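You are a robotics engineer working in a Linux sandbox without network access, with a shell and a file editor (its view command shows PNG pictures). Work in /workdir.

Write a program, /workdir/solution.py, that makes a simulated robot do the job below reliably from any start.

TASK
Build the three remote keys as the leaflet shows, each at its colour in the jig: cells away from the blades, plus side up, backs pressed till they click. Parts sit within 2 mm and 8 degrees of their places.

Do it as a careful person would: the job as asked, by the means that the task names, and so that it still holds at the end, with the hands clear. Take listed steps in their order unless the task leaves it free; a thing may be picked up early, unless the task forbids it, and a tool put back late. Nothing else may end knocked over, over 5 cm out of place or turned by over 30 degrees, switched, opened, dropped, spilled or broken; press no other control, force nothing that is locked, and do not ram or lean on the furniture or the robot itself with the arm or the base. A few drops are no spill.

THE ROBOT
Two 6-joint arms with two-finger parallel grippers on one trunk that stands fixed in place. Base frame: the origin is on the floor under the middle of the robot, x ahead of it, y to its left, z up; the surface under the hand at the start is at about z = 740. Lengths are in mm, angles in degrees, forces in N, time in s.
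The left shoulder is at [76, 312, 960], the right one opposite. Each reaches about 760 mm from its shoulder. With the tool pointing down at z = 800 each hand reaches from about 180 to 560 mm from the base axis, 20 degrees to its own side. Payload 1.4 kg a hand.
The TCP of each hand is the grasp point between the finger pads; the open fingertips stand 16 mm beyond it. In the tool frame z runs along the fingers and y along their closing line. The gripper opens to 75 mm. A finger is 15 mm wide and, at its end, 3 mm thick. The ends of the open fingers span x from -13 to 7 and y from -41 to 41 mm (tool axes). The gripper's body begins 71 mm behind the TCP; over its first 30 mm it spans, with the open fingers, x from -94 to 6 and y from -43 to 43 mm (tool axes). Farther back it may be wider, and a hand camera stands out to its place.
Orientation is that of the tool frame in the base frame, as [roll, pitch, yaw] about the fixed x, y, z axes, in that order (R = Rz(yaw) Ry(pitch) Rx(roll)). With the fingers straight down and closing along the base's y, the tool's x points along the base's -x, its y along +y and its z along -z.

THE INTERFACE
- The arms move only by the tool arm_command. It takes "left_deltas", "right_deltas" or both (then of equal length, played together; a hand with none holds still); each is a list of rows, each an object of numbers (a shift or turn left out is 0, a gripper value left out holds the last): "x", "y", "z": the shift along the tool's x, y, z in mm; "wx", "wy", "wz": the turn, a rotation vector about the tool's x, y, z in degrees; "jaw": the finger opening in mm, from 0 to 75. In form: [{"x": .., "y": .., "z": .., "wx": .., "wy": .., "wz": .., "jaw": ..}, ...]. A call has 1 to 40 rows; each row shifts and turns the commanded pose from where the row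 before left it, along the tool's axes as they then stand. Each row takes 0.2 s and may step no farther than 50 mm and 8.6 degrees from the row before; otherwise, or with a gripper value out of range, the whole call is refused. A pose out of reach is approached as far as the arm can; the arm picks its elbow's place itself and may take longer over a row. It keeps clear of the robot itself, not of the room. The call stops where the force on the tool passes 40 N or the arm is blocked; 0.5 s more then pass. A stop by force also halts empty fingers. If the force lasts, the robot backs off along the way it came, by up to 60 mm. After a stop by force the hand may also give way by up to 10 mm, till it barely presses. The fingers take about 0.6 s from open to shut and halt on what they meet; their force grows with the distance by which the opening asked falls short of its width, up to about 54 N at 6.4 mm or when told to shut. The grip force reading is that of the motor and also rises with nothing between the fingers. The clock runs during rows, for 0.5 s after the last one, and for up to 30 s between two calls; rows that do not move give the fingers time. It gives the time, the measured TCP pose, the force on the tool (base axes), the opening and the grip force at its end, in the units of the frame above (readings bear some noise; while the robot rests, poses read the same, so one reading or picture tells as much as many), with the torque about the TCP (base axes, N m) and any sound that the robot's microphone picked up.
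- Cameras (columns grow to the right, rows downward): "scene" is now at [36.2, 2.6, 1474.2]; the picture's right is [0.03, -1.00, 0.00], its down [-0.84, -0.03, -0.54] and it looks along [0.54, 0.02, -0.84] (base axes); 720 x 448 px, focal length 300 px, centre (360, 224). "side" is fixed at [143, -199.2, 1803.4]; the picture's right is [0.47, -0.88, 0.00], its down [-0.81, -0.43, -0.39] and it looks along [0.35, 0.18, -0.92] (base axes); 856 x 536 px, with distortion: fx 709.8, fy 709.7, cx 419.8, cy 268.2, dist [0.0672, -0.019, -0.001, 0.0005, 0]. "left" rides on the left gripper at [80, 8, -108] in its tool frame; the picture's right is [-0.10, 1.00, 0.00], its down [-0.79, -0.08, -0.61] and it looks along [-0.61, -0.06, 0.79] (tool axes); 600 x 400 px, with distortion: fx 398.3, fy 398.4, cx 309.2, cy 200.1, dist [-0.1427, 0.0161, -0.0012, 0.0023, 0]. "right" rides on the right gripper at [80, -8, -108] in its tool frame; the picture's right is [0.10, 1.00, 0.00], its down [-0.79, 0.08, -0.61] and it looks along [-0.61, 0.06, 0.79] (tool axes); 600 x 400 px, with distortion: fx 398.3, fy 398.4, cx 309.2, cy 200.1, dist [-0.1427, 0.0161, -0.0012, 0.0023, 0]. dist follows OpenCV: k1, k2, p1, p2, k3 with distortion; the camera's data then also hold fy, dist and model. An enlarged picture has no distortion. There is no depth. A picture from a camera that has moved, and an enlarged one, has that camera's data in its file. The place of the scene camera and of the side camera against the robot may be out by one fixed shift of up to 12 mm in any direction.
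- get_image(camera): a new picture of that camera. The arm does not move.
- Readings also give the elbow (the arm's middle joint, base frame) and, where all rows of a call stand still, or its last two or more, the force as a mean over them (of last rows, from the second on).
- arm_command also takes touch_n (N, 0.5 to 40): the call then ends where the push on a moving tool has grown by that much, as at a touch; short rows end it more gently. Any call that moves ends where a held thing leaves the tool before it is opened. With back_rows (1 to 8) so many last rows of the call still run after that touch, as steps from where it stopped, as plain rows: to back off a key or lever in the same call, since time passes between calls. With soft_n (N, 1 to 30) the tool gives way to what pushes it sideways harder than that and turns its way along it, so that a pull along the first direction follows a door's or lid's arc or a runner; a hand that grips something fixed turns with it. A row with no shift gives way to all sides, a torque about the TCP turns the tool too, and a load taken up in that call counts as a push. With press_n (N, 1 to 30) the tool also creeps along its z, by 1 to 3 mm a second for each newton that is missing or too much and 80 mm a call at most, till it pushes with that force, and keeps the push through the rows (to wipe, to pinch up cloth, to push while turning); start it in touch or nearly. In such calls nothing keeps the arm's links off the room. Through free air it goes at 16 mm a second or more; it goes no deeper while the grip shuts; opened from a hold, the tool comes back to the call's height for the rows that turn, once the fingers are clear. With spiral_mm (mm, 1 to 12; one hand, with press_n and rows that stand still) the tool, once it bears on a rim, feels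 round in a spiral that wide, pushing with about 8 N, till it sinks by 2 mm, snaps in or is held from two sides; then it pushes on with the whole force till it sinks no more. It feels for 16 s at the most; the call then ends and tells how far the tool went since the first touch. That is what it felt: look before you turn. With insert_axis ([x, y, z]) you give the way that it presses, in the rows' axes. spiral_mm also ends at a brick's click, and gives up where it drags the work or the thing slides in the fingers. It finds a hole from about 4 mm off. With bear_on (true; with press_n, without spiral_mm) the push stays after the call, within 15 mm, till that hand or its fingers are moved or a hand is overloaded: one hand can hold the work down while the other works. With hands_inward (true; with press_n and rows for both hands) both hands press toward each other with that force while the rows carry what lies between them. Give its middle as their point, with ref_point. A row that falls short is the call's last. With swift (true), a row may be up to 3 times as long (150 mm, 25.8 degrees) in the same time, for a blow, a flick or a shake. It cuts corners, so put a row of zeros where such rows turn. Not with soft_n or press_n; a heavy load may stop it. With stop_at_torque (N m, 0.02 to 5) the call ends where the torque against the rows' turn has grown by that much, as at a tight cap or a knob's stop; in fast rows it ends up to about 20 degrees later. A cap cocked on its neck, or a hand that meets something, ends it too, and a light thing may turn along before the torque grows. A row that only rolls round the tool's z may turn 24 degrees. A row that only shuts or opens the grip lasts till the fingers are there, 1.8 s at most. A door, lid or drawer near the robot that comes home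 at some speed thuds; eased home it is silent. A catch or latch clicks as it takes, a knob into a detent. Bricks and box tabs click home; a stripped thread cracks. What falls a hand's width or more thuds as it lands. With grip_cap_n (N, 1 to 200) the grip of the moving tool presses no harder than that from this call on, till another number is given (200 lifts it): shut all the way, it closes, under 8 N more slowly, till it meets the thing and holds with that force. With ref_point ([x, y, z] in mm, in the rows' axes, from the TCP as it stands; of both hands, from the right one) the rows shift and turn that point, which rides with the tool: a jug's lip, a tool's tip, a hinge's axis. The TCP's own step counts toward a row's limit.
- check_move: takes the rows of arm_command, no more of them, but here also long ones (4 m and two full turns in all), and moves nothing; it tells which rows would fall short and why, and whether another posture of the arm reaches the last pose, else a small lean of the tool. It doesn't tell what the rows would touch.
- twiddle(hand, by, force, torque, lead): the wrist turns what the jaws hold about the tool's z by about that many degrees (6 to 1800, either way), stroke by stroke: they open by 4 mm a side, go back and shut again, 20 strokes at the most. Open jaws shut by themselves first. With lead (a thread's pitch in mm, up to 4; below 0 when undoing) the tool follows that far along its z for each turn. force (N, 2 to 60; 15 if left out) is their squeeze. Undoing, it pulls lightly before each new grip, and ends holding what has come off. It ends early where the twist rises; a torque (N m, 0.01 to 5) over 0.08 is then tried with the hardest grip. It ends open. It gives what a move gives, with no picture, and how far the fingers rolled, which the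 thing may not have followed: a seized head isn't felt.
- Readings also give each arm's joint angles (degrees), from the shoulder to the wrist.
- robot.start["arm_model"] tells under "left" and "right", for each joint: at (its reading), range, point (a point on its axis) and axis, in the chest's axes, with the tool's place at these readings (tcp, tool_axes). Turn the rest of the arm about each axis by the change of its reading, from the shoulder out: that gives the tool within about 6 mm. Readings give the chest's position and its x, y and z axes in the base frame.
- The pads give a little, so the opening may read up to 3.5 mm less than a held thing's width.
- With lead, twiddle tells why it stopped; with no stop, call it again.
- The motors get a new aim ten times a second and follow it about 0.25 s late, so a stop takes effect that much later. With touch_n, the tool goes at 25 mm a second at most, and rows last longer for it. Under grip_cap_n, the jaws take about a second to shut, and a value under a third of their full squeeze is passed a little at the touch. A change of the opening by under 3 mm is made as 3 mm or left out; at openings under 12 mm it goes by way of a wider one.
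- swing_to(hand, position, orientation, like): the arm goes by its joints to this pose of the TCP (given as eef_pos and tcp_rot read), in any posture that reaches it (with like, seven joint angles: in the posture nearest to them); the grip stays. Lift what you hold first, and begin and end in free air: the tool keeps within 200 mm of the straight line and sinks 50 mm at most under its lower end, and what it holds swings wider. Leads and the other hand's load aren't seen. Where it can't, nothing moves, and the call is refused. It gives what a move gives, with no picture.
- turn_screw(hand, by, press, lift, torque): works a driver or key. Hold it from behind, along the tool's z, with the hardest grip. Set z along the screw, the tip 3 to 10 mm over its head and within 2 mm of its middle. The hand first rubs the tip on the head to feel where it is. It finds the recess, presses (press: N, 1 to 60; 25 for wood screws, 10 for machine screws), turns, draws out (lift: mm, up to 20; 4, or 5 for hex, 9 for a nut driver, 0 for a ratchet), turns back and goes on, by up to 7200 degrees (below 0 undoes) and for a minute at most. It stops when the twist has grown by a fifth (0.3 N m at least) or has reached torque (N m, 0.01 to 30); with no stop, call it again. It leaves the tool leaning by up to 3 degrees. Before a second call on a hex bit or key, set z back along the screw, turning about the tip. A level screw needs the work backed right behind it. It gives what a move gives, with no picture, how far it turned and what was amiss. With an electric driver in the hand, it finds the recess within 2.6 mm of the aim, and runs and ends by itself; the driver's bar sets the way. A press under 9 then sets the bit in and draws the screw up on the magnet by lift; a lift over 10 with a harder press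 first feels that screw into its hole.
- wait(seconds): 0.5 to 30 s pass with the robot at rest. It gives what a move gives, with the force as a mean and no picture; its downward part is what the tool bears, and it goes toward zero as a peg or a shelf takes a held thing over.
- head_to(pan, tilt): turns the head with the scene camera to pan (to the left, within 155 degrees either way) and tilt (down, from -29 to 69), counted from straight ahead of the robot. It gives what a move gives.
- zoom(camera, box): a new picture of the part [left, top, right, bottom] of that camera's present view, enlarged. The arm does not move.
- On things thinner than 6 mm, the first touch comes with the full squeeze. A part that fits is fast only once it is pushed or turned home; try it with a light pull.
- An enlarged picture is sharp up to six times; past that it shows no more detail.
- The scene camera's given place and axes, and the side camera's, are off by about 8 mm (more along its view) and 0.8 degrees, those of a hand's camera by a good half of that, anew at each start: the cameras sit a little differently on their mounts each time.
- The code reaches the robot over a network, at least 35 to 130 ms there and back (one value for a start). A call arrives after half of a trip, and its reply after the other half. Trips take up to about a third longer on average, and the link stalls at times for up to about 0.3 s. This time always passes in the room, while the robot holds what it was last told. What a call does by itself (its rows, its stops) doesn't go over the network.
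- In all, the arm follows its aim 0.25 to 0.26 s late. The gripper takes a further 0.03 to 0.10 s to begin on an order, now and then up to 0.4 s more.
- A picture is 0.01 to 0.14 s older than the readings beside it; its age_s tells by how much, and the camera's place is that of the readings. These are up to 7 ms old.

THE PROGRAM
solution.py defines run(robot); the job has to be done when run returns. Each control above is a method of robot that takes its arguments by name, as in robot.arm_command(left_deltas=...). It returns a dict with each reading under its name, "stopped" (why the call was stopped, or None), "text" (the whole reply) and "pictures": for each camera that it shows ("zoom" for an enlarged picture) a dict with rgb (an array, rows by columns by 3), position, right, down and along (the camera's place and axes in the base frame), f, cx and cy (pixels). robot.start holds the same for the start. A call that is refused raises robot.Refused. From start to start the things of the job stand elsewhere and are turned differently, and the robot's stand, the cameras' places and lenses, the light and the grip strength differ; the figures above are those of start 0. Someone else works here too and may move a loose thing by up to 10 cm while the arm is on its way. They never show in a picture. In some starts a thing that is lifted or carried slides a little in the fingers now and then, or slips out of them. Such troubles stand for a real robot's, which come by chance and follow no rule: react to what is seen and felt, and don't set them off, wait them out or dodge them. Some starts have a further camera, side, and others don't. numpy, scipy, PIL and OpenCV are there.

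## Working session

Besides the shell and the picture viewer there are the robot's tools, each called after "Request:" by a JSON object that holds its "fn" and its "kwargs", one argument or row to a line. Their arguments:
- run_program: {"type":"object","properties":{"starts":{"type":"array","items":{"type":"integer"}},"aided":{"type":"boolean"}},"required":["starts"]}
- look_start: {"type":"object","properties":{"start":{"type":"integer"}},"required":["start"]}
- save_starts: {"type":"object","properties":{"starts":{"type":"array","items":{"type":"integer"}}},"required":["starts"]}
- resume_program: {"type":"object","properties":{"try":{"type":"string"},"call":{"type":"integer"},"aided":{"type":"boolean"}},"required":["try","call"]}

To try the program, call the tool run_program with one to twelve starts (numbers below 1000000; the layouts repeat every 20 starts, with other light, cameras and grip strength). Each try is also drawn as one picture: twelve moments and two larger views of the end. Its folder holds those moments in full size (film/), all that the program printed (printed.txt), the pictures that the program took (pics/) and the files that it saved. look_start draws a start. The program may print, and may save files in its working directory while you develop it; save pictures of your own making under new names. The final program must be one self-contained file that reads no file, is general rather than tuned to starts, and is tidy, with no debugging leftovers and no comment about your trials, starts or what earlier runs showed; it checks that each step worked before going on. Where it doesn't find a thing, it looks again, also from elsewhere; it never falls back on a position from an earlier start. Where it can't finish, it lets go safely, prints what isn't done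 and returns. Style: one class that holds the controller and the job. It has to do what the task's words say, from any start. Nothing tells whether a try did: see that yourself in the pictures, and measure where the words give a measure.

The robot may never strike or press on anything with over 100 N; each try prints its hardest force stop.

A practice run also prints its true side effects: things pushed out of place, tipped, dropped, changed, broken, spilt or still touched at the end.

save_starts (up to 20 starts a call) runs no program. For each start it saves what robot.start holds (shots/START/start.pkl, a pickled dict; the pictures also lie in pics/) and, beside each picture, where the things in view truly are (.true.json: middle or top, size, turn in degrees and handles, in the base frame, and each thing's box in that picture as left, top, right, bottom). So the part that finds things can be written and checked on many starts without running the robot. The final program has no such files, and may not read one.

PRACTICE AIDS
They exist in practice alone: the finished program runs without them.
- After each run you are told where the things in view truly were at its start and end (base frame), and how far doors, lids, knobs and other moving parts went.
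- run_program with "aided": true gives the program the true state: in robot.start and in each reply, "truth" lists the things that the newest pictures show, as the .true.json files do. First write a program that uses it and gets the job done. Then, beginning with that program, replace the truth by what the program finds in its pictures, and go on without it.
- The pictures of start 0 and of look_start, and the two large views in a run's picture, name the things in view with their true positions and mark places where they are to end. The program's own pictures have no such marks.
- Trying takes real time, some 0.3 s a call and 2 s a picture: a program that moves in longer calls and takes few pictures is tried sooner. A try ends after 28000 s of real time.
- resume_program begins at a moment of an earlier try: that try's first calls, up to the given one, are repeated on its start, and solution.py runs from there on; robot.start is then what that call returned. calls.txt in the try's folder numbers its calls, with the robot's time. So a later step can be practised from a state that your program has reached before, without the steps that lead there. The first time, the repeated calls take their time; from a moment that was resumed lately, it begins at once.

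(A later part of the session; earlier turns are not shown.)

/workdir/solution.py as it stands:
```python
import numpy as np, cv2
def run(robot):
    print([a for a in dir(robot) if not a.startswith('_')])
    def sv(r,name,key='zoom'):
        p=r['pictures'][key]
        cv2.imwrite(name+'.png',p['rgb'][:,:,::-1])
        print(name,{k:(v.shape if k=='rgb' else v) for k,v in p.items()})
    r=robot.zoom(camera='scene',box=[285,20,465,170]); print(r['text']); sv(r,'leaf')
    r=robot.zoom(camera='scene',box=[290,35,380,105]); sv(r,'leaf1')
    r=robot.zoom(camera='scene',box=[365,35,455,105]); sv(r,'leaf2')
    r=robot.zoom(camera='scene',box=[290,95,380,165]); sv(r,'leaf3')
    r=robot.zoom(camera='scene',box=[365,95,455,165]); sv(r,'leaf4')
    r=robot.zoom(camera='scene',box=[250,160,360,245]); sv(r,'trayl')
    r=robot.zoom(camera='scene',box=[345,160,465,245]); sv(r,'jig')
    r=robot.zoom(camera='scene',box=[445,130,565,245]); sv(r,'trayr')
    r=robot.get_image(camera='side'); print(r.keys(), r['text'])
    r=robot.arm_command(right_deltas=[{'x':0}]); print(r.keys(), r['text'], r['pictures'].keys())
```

Request:
{"fn": "run_program", "kwargs": {
  "starts": [12],
  "aided": true
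}}

```text
start 12: the program ran to its end; ended at 2 s after 10 calls; force stops 0; side effects: none; picture: runs/002_start12/film.png
truly, at the start (base frame, mm): key shell middle [501.0, 129.0, 759.0], turned -87.0 degrees; circuit board middle [481.0, -302.0, 759.0], turned -91.0 degrees; coin cell middle [592.0, 184.0, 754.0], turned -85.0 degrees; key shell middle [507.0, 65.0, 759.0], turned -88.0 degrees; circuit board middle [484.0, -371.0, 759.0], turned -98.0 degrees; coin cell middle [582.0, 129.0, 748.0], turned -86.0 degrees; key shell middle [512.0, 193.0, 759.0], turned -98.0 degrees; circuit board middle [483.0, -424.0, 759.0], turned -91.0 degrees; coin cell middle [598.0, 53.0, 757.0], turned -91.0 degrees; key back middle [688.0, -320.0, 744.0], turned 166.0 degrees; key back middle [578.0, -193.0, 756.0], turned -50.0 degrees; key back middle [570.0, -367.0, 754.0], turned -91.0 degrees
truly, at the end (base frame, mm): key shell middle [501.0, 129.0, 759.0], turned -87.0 degrees; circuit board middle [481.0, -302.0, 759.0], turned -91.0 degrees; coin cell middle [592.0, 184.0, 754.0], turned -85.0 degrees; key shell middle [507.0, 65.0, 759.0], turned -88.0 degrees; circuit board middle [484.0, -371.0, 759.0], turned -98.0 degrees; coin cell middle [582.0, 129.0, 748.0], turned -86.0 degrees; key shell middle [512.0, 193.0, 759.0], turned -98.0 degrees; circuit board middle [483.0, -424.0, 759.0], turned -91.0 degrees; coin cell middle [598.0, 53.0, 757.0], turned -91.0 degrees; key back middle [688.0, -320.0, 744.0], turned 166.0 degrees; key back middle [578.0, -193.0, 756.0], turned -50.0 degrees; key back middle [570.0, -367.0, 754.0], turned -91.0 degrees
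 'rgb': (448, 720, 3)}
leaf4 {'position': array([  33.1,   -3.4, 1471.3]), 'right': array([-0.0427, -0.9991,  0.    ]), 'down': array([-0.8576,  0.0366, -0.5131]), 'along': array([ 0.5126, -0.0219, -0.8584]), 'f': 2234.5, 'cx': 40.0, 'cy': 825.6, 'age_s': 0.105, 'rgb': (448, 720, 3)}
trayl {'position': array([  33.1,   -3.4, 1471.3]), 'right': array([-0.0427, -0.9991,  0.    ]), 'down': array([-0.8576,  0.0366, -0.5131]), 'along': array([ 0.5126, -0.0219, -0.8584]), 'f': 1840.2, 'cx': 649.9, 'cy': 337.3, 'age_s': 0.125, 'rgb': (448, 720, 3)}
jig {'position': array([  33.1,   -3.4, 1471.3]), 'right': array([-0.0427, -0.9991,  0.    ]), 'down': array([-0.8576,  0.0366, -0.5131]), 'along': array([ 0.5126, -0.0219, -0.8584]), 'f': 1840.2, 'cx': 122.8, 'cy': 337.3, 'age_s': 0.112, 'rgb': (448, 720, 3)}
trayr {'position': array([  33.1,   -3.4, 1471.3]), 'right': array([-0.0427, -0.9991,  0.    ]), 'down': array([-0.8576,  0.0366, -0.5131]), 'along': array([ 0.5126, -0.0219, -0.8584]), 'f': 1360.1, 'cx': -204.9, 'cy': 366.2, 'age_s': 0.099, 'rgb': (448, 720, 3)}
dict_keys(['stopped', 'text', 'taken', 'truth', 'pictures']) taken
dict_keys(['stopped', 'text', 'time', 'left_eef_pos', 'left_tcp_rot', 'left_ft_force', 'left_mean force', 'left_wrist_torque', 'left_opening', 'left_gripper_force', 'left_joint angles', 'left_elbow', 'right_eef_pos', 'right_tcp_rot', 'right_ft_force', 'right_mean force', 'right_wrist_torque', 'right_opening', 'right_gripper_force', 'right_joint angles', 'right_elbow', "right joints allow a turn about the tool's z of", 'chest position', 'chest axes', 'head pan, tilt', 'truth', 'pictures']) time: 1.9
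left_eef_pos: [264.6, 459.5, 956.8]
left_tcp_rot: [179.3, -0.8, -179.8]
left_ft_force: [0.1, 0.3, 0.2]
left_mean force: [0.09, -0.09, -0.16]
left_wrist_torque: [0.01, -0.02, -0.01]
left_opening: 74.9
left_gripper_force: 0.1
left_joint angles: [-32.1, 5.6, 0.0, 104.1, 70.5, 91.0, -31.9]
left_elbow: [98.9, 324.1, 1223.1]
right_eef_pos: [261.2, -469.0, 956.5]
right_tcp_rot: [180.0, -0.3, 179.7]
right_ft_force: [-0.1, 1.0, -0.3]
right_mean force: [0.54, 0.02, 0.08]
right_wrist_torque: [0.0, 0.01, 0.03]
right_opening: 74.9
right_gripper_force: 0.1
right_joint angles: [-34.6, 6.1, 0.0, 103.6, 70.6, 90.2, -34.2]
right_elbow: [98.9, -327.2, 1222.9]
right joints allow a turn about the tool's z of: [160.0, -80.0]
chest position: [-0.1, -0.1, 960.0]
chest axes: [[1.0, 0.0, 0.0], [0.0, 1.0, 0.0], [0.0, 0.0, 1.0]]
head pan, tilt: [-2.4, 59.1] dict_keys([])
```

```bash
cd /workdir; ls -R runs/002_start12 | head -70; head -c 1500 runs/002_start12/printed.txt; cat runs/002_start12/calls.txt; python3 -c "
import cv2,numpy as np
d='runs/002_start12/'
import glob
f=lambda n: cv2.imread(glob.glob(d+'**/'+n+'.png',recursive=True)[0])
cv2.imwrite('view/a.png',np.vstack([np.hstack([f('leaf1'),f('leaf2')]),np.hstack([f('leaf3'),f('leaf4')])]))
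cv2.imwrite('view/b.png',np.vstack([np.hstack([f('leaf'),f('trayl')]),np.hstack([f('jig'),f('trayr')])]))
"
```

```text
runs/002_start12:
calls.txt
film
film.png
jig.png
leaf.png
leaf1.png
leaf2.png
leaf3.png
leaf4.png
pics
printed.txt
solution.py
trayl.png
trayr.png

runs/002_start12/film:
00_0s.png
01_0s.png
02_0s.png
03_0s.png
04_0s.png
05_0s.png
06_2s.png
07_2s.png
08_2s.png
09_2s.png
10_2s.png
11_2s.png

runs/002_start12/pics:
000_left.json
000_left.png
000_right.json
000_right.png
000_scene.json
000_scene.png
000_side.json
000_side.png
001_zoom.json
001_zoom.png
002_zoom.json
002_zoom.png
003_zoom.json
003_zoom.png
004_zoom.json
004_zoom.png
005_zoom.json
005_zoom.png
006_zoom.json
006_zoom.png
007_zoom.json
007_zoom.png
008_zoom.json
008_zoom.png
009_side.json
009_side.png
['Refused', 'start']
2.99 times; it has an f, cx and cy of its own
leaf {'position': array([  33.1,   -3.4, 1471.3]), 'right': array([-0.0427, -0.9991,  0.    ]), 'down': array([-0.8576,  0.0366, -0.5131]), 'along': array([ 0.5126, -0.0219, -0.8584]), 'f': 1042.8, 'cx': 315.2, 'cy': 609.3, 'age_s': 0.104, 'rgb': (448, 720, 3)}
leaf1 {'position': array([  33.1,   -3.4, 1471.3]), 'right': array([-0.0426, -0.9991,  0.    ]), 'down': array([-0.8576,  0.0366, -0.5131]), 'along': array([ 0.5126, -0.0219, -0.8584]), 'f': 2234.5, 'cx': 520.0, 'cy': 1209.6, 'age_s': 0.101, 'rgb': (448, 720, 3)}
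leaf2 {'position': array([  33.1,   -3.4, 1471.3]), 'right': array([-0.0426, -0.9991,  0.    ]), 'down': array([-0.8576,  0.0366, -0.5131]), 'along': array([ 0.5126, -0.0219, -0.8584]), 'f': 2234.5, 'cx': 40.0, 'cy': 1209.6, 'age_s': 0.121, 'rgb': (448, 720, 3)}
leaf3 {'position': array([  33.1,   -3.4, 1471.3]), 'right': array([-0.0427, -0.9991,  0.    ]), 'down': array([-0.8576,  0.0366, -0.5131]), 'along': array([ 0.5126, -0.0219, -0.8584]), 'f': 2234.5, 'cx': 520.0, 'cy': 825.6, 'age_s': 0.118, 'rgb': (448, 720, 3)}
leaf4 {'position': array([  33.1,   -3.4, 1471.3]), 'right': array([-0.0427, -0.9991,  0.    ]), 'down': array([-0.8576,  0.0366, -0.5131]), 'along': array([ 0.5126, -0.0219, -0.8584]), 'f': 2234.5, 'cx': 40.0, 'cy': 825.6, 'age_s': 0.105, 'rgb': (448, 720, 3)}
trayl {'position': array([  33.1,   -3.4, 1471.3]), 'right': array([-0.0427, -0.9991,  0.    ]), 'down': array([-0.85761 0.1 s zoom
2 0.2 s zoom
3 0.3 s zoom
4 0.5 s zoom
5 0.6 s zoom
6 0.7 s zoom
7 0.8 s zoom
8 0.9 s zoom
9 1.1 s get_image
10 1.9 s arm_command
```

View /workdir/view/a.png

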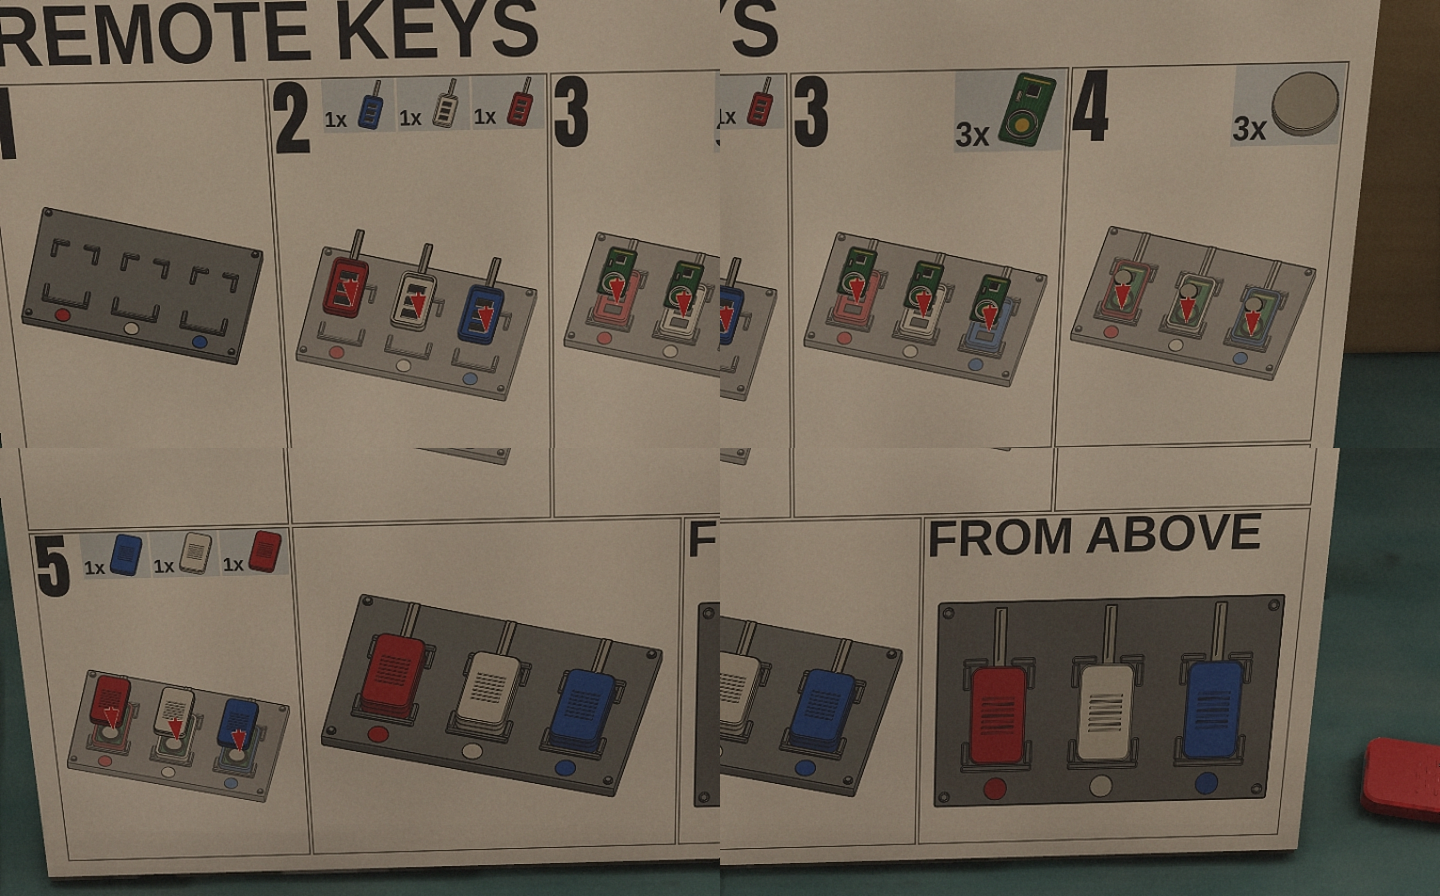

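View /workdir/view/b.png

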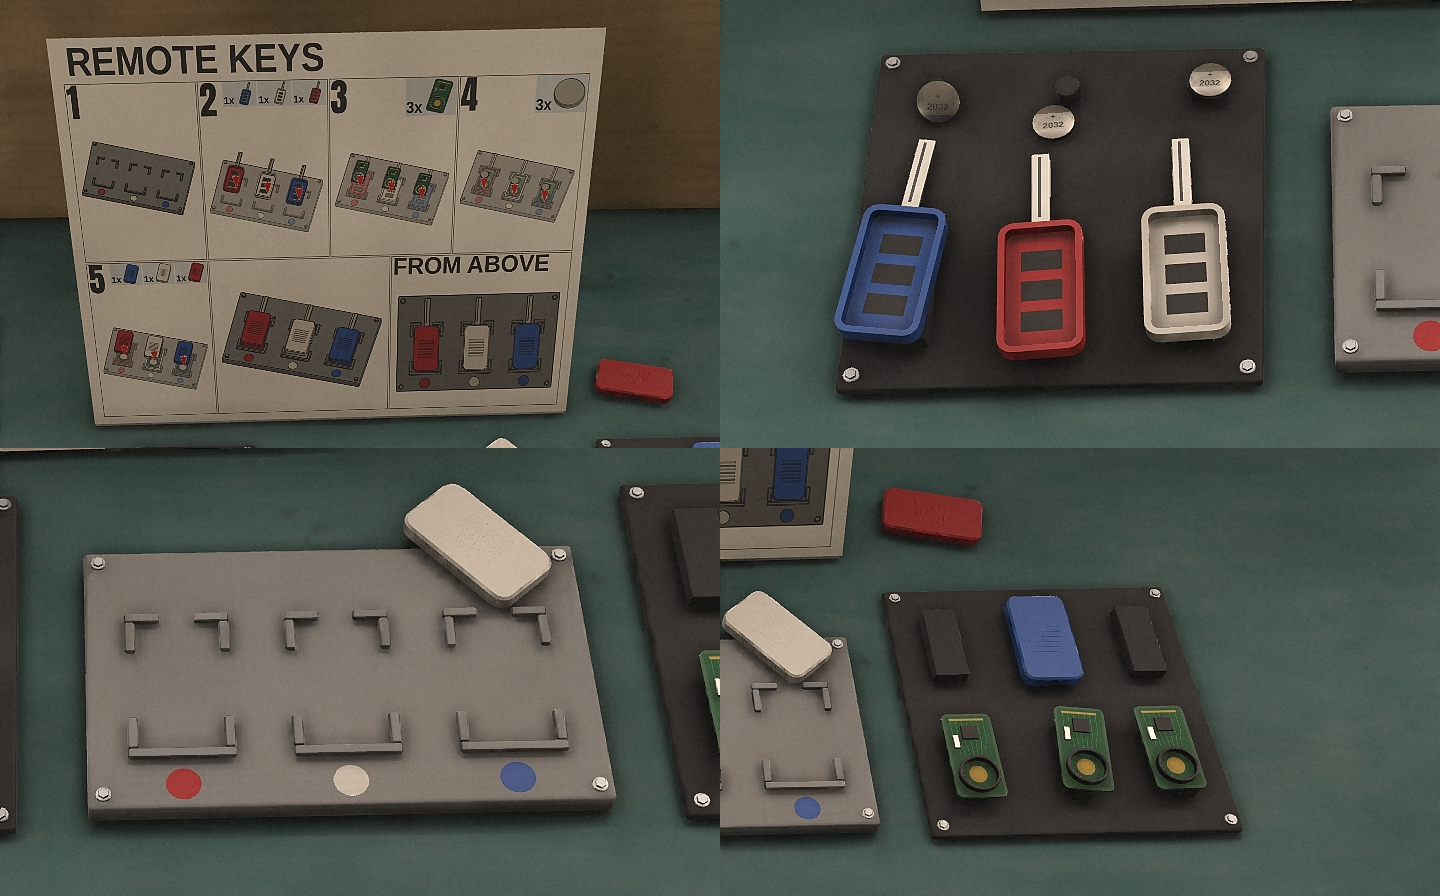

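View /workdir/runs/002_start12/film.png

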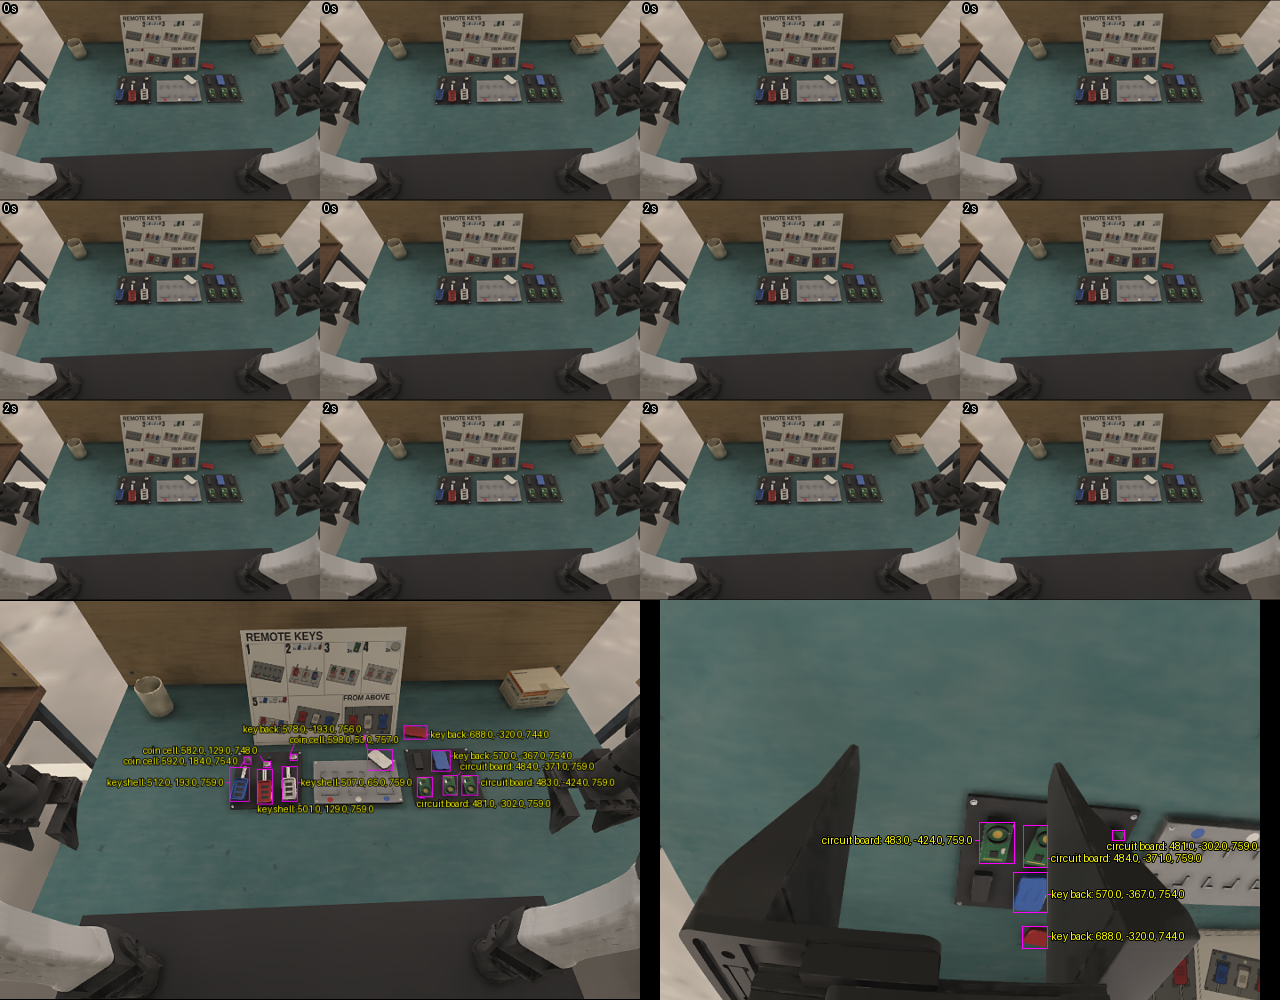

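```bash
cd /workdir; mkdir -p dev; cat > dev/kin0.py <<'EOF'
import pickle, numpy as np
from scipy.spatial.transform import Rotation as Rot
np.set_printoptions(precision=2,suppress=True,linewidth=150)
for s in (0,5,12):
  d=pickle.load(open(f'shots/{s}/start.pkl','rb'))
  for h in ('left','right'):
    m=d['arm_model'][h]
    # bring to zero configuration
    at=np.radians(m['at']); P=np.array(m['point']); A=np.array(m['axis'])
    T=np.eye(4); T[:3,:3]=np.array(m['tool_axes']).T; T[:3,3]=m['tcp']
    G=np.eye(4); P0=[];A0=[]
    for i in range(7):
        if i==2: continue
        P0.append(G[:3,:3]@P[i]+G[:3,3]); A0.append(G[:3,:3]@A[i])
        R=Rot.from_rotvec(-at[i]*A[i]/np.linalg.norm(A[i])).as_matrix()
        E=np.eye(4);E[:3,:3]=R;E[:3,3]=P[i]-R@P[i]
        G=G@E
    print(s,h); print(np.hstack([P0,A0])); print(G@T)
EOF
python3 dev/kin0.py | head -60
```

```text
0 left
[[ 60.   300.   -40.9    0.     0.    -1.  ]
 [ 79.98 299.94  -0.    -0.     1.     0.  ]
 [ 80.02 299.99 263.96  -0.     1.     0.  ]
 [ 19.98 300.01 508.93  -0.     1.    -0.  ]
 [-19.46 299.99 582.86  -1.    -0.    -0.  ]
 [ 20.   264.63 582.83  -0.     1.    -0.  ]]
[[  1.    -0.     0.    64.04]
 [  0.     0.    -1.   133.63]
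 [  0.     1.     0.   582.88]
 [  0.     0.     0.     1.  ]]
0 right
[[  60.   -300.    -40.9     0.      0.      1.  ]
 [  80.03 -300.      0.      0.      1.      0.  ]
 [  80.02 -299.95  263.96    0.      1.     -0.  ]
 [  19.97 -299.97  508.87    0.      1.     -0.  ]
 [ -19.6  -299.96  582.93    1.     -0.      0.  ]
 [  19.93 -264.72  582.93    0.      1.      0.  ]]
[[   1.      0.      0.     63.92]
 [  -0.     -0.      1.   -133.7 ]
 [   0.     -1.      0.    582.9 ]
 [   0.      0.      0.      1.  ]]
5 left
[[ 60.   300.   -40.9    0.     0.    -1.  ]
 [ 79.96 299.96  -0.     0.     1.     0.  ]
 [ 79.99 299.98 264.06   0.     1.    -0.  ]
 [ 20.06 299.94 509.06   0.     1.    -0.  ]
 [-19.42 300.01 583.02  -1.    -0.     0.  ]
 [ 20.06 264.64 582.94   0.     1.     0.  ]]
[[  1.     0.    -0.    64.08]
 [  0.    -0.    -1.   133.68]
 [  0.     1.    -0.   582.99]
 [  0.     0.     0.     1.  ]]
5 right
[[  60.   -300.    -40.9     0.      0.      1.  ]
 [  79.97 -299.99    0.      0.      1.      0.  ]
 [  80.03 -299.97  264.03    0.      1.      0.  ]
 [  20.   -299.98  508.94    0.      1.     -0.  ]
 [ -19.54 -299.97  582.98    1.     -0.      0.  ]
 [  19.98 -264.7   582.95    0.      1.     -0.  ]]
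[[   1.      0.      0.     64.04]
 [  -0.     -0.      1.   -133.65]
 [   0.     -1.     -0.    582.94]
 [   0.      0.      0.      1.  ]]
12 left
[[ 60.   300.   -40.9    0.     0.    -1.  ]
 [ 79.95 299.99   0.    -0.     1.     0.  ]
 [ 79.98 299.96 264.04  -0.     1.     0.  ]
 [ 20.   299.98 509.13  -0.     1.     0.  ]
 [-19.41 299.98 583.16  -1.    -0.     0.  ]
 [ 20.1  264.71 583.13  -0.     1.     0.  ]]
[[  1.    -0.     0.    64.11]
 [  0.     0.    -1.   133.72]
 [ -0.     1.    -0.   583.19]
 [  0.     0.     0.     1.  ]]
12 right
[[  60.   -300.    -40.9     0.      0.      1.  ]
 [  80.   -299.94    0.     -0.      1.      0.  ]
 [  79.95 -299.96  263.97   -0.      1.      0.  ]
 [  19.89 -299.98  509.04   -0.      1.     -0.  ]
```

```bash
cd /workdir; cat > dev/base.py <<'EOF'
import numpy as np, cv2, pickle, json, time
from scipy.spatial.transform import Rotation as Rot
np.set_printoptions(precision=2,suppress=True,linewidth=170)
def pose(R,p):
    T=np.eye(4);T[:3,:3]=R;T[:3,3]=p;return T
def down(yaw=0,tilt=0,roll=0):
    return Rot.from_euler('ZYX',[yaw,-tilt,roll],degrees=True).as_matrix()@np.diag([-1.,1,-1])
class B:
    def __init__(s,robot):
        s.r=robot; s.last=robot.start; s.cmd={h:s.meas(h) for h in('left','right')}; s.log=[]; s.n=0
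    def meas(s,h):
        return pose(Rot.from_euler('xyz',s.last[h+'_tcp_rot'],degrees=True).as_matrix(),s.last[h+'_eef_pos'])
    def rows(s,A,Bp,step=30,turn=6,n=None):
        rv=Rot.from_matrix(A[:3,:3].T@Bp[:3,:3]).as_rotvec(degrees=True); d=Bp[:3,3]-A[:3,3]
        n=n or max(1,int(np.ceil(max(np.linalg.norm(d)/step,np.linalg.norm(rv)/turn))))
        out=[];R=A[:3,:3]
        for i in range(n):
            t=R.T@d/n; w=rv/n
            out.append(dict(x=float(t[0]),y=float(t[1]),z=float(t[2]),wx=float(w[0]),wy=float(w[1]),wz=float(w[2])))
            R=R@Rot.from_rotvec(w,degrees=True).as_matrix()
        return out
    def go(s,h,T,jaw=None,step=30,turn=6,n=None,hold=0,tag='',**kw):
        rows=s.rows(s.cmd[h],T,step,turn,n)+[{'x':0}]*hold
        if jaw is not None: rows[0]['jaw']=jaw
        s.last=s.r.arm_command(**{h+'_deltas':rows},**kw); s.cmd[h]=T.copy()
        s.show(h,tag)
        if s.last['stopped']: print('STOP',s.last['stopped'])
        return s.last
    def show(s,h,tag=''):
        M=s.meas(h);T=s.cmd[h]
        print(tag,h[0],'t',s.last['time'],'pos',M[:3,3],'err',M[:3,3]-T[:3,3],'rot',Rot.from_matrix(M[:3,:3]@T[:3,:3].T).as_rotvec(degrees=True),'F',s.last[h+'_ft_force'],'q',s.last[h+'_joint angles'],'o',s.last[h+'_opening'],s.last[h+'_gripper_force'])
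    def shift(s,h,d,**kw):
        T=s.cmd[h].copy();T[:3,3]+=d;return s.go(h,T,**kw)
    def pic(s,cam,box=None,tag=''):
        r=s.r.zoom(camera=cam,box=[float(b) for b in box]) if box is not None else s.r.get_image(camera=cam)
        p=dict(r['pictures']['zoom' if box is not None else cam]); p['cam']=cam;p['box']=box;p['tag']=tag;p['truth']=r.get('truth')
        p['read']={k:v for k,v in s.last.items() if k not in('pictures','truth','arm_model')}; p['cmd']={k:v.copy() for k,v in s.cmd.items()}
        s.log.append(p); return p
    def save(s):
        pickle.dump(s.log,open('log.pkl','wb'))
EOF
cat > dev/e1.py <<'EOF'
def run(robot):
    b=B(robot)
    t0=time.time()
    for i in range(3):
        b.go('right',b.cmd['right'],tag='zero')
    b.pic('right',tag='open'); b.pic('left',tag='open')
    b.go('right',pose(down(0,15),[470,-70,860]),tag='over')
    print(b.last['text'])
    for i in range(2):
        b.go('right',b.cmd['right'],tag='zero')
    b.pic('right')
    b.pic('right',[150,0,450,200])
    b.go('right',pose(down(0,15),[480,-70,790]),jaw=45,tag='low')
    b.pic('right')
    b.pic('right',[150,50,450,250])
    b.pic('scene',[300,90,460,200])
    b.go('left',pose(down(-75,10),[430,110,830]),tag='look')
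    b.pic('left')
    b.pic('left',[150,150,450,350])
    for d in ([1,0,0],[-1,0,0],[0,1,0],[0,-1,0],[0,0,1],[0,0,-1]):
        for i in range(10):
            b.shift('right',np.array(d)*1.0,tag=str(d))
            if i%3==0: b.pic('right',tag=str(d)+str(i))
    print('real',time.time()-t0)
    b.save()
EOF
cat dev/base.py dev/e1.py > solution.py
```

```text
(no output)
```

Request:
{"fn": "run_program", "kwargs": {
  "starts": [1],
  "aided": true
}}

```text
start 1: the program ran to its end; ended at 67 s after 101 calls; force stops 0; side effects: none; picture: runs/003_start1/film.png
truly, at the start (base frame, mm): key shell middle [489.0, 237.0, 759.0], turned -87.0 degrees; circuit board middle [478.0, -195.0, 759.0], turned -90.0 degrees; coin cell middle [572.0, 281.0, 748.0], turned -83.0 degrees; key shell middle [493.0, 167.0, 759.0], turned -90.0 degrees; circuit board middle [478.0, -259.0, 759.0], turned -90.0 degrees; coin cell middle [575.0, 240.0, 748.0], turned -93.0 degrees; key shell middle [489.0, 297.0, 759.0], turned -89.0 degrees; circuit board middle [481.0, -319.0, 759.0], turned -92.0 degrees; coin cell middle [591.0, 178.0, 753.0], turned -85.0 degrees; key back middle [568.0, -407.0, 744.0], turned -6.0 degrees; key back middle [568.0, -195.0, 754.0], turned -90.0 degrees; key back middle [668.0, -314.0, 744.0], turned -23.0 degrees
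truly, at the end (base frame, mm): key shell middle [489.0, 237.0, 759.0], turned -87.0 degrees; circuit board middle [478.0, -195.0, 759.0], turned -90.0 degrees; coin cell middle [572.0, 281.0, 748.0], turned -83.0 degrees; key shell middle [493.0, 167.0, 759.0], turned -90.0 degrees; circuit board middle [478.0, -259.0, 759.0], turned -90.0 degrees; coin cell middle [575.0, 240.0, 748.0], turned -93.0 degrees; key shell middle [489.0, 297.0, 759.0], turned -89.0 degrees; circuit board middle [481.0, -319.0, 759.0], turned -92.0 degrees; coin cell middle [591.0, 178.0, 753.0], turned -85.0 degrees; key back middle [568.0, -407.0, 744.0], turned -6.0 degrees; key back middle [568.0, -195.0, 754.0], turned -90.0 degrees; key back middle [668.0, -314.0, 744.0], turned -23.0 degrees; leaflet middle [772.0, -36.0, 873.0], turned -80.0 degrees
.5, 96.9, 28.3] o 45.0 0.1
[0, 0, 1] r t 54.1 pos [477.8 -68.7 785.3] err [ -2.2   1.3 -10.7] rot [-0.1   0.9  -0.23] F [3.7, 1.9, -1.7] q [28.9, 52.3, 0.0, 72.9, 42.5, 96.9, 28.3] o 45.0 0.0
[0, 0, 1] r t 55.0 pos [477.8 -68.8 785.2] err [ -2.2   1.2 -11.8] rot [-0.1   0.9  -0.23] F [1.0, 2.2, -2.0] q [28.9, 52.3, 0.0, 72.9, 42.5, 96.9, 28.3] o 45.0 0.1
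[0, 0, 1] r t 56.1 pos [477.7 -68.6 787.5] err [ -2.3   1.4 -10.5] rot [ 0.   0.8 -0.2] F [-0.9, -0.3, -0.7] q [28.9, 52.0, 0.0, 72.8, 42.7, 96.9, 28.3] o 45.0 0.1
[0, 0, 1] r t 56.9 pos [478.1 -68.4 788.9] err [ -1.9   1.6 -10.1] rot [ 0.   0.7 -0.2] F [2.5, 2.6, -1.1] q [28.9, 51.8, 0.0, 72.9, 42.8, 96.9, 28.3] o 45.0 0.0
[0, 0, 1] r t 57.8 pos [477.  -69.1 789. ] err [ -3.    0.9 -11. ] rot [-0.1   0.9  -0.23] F [1.3, 0.8, -2.6] q [28.9, 51.8, 0.0, 72.8, 43.1, 96.9, 28.3] o 45.0 0.1
[0, 0, -1] r t 58.7 pos [477.  -69.2 789. ] err [ -3.    0.8 -10. ] rot [-0.1   0.9  -0.23] F [3.4, 2.7, -1.4] q [28.9, 51.8, 0.0, 72.9, 43.1, 96.9, 28.3] o 45.0 0.0
[0, 0, -1] r t 59.6 pos [476.9 -69.  788.9] err [-3.1  1.  -9.1] rot [-0.1   1.   -0.23] F [2.1, 0.2, -0.6] q [28.9, 51.8, 0.0, 72.9, 43.1, 96.9, 28.3] o 45.0 0.0
[0, 0, -1] r t 60.4 pos [476.8 -68.9 788.8] err [-3.2  1.1 -8.2] rot [-0.1   1.   -0.23] F [2.9, 1.8, -0.6] q [28.9, 51.8, 0.0, 72.9, 43.1, 96.9, 28.3] o 45.0 0.0
[0, 0, -1] r t 61.3 pos [477.  -69.2 788.8] err [-3.   0.8 -7.2] rot [-0.1   0.9  -0.23] F [3.9, 1.9, -1.9] q [28.9, 51.8, 0.0, 72.9, 43.0, 96.9, 28.3] o 45.0 0.0
[0, 0, -1] r t 62.2 pos [477.2 -69.4 788.5] err [-2.8  0.6 -6.5] rot [-0.1   0.9  -0.23] F [3.7, 2.5, -0.7] q [28.8, 51.8, 0.0, 72.9, 43.0, 96.9, 28.3] o 45.0 0.0
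[0, 0, -1] r t 63.0 pos [477.  -69.3 788.5] err [-3.   0.7 -5.5] rot [-0.1   0.9  -0.23] F [3.0, 1.4, 0.3] q [28.9, 51.8, 0.0, 72.9, 43.0, 96.9, 28.3] o 45.0 0.1
[0, 0, -1] r t 63.8 pos [477.2 -69.6 787.9] err [-2.8  0.4 -5.1] rot [-0.1   0.9  -0.23] F [-2.6, -0.8, 0.4] q [28.8, 51.9, 0.0, 73.0, 42.8, 96.9, 28.3] o 45.0 0.0
[0, 0, -1] r t 64.8 pos [477.5 -69.2 788.3] err [-2.5  0.8 -3.7] rot [ 0.   0.8 -0.2] F [6.1, 3.8, -0.4] q [28.8, 51.8, 0.0, 73.0, 42.7, 96.9, 28.3] o 45.0 0.1
[0, 0, -1] r t 65.7 pos [476.5 -69.8 786.9] err [-3.5  0.2 -4.1] rot [-0.1   1.   -0.23] F [1.2, 0.6, -0.2] q [28.8, 51.9, 0.0, 73.3, 42.6, 96.9, 28.3] o 45.0 0.0
[0, 0, -1] r t 66.5 pos [477.  -69.7 786.8] err [-3.   0.3 -3.2] rot [-0.1   0.9  -0.23] F [-0.9, 0.3, 1.1] q [28.8, 51.9, 0.0, 73.3, 42.5, 96.9, 28.3] o 45.0 0.1
real 46.2199866771698
```

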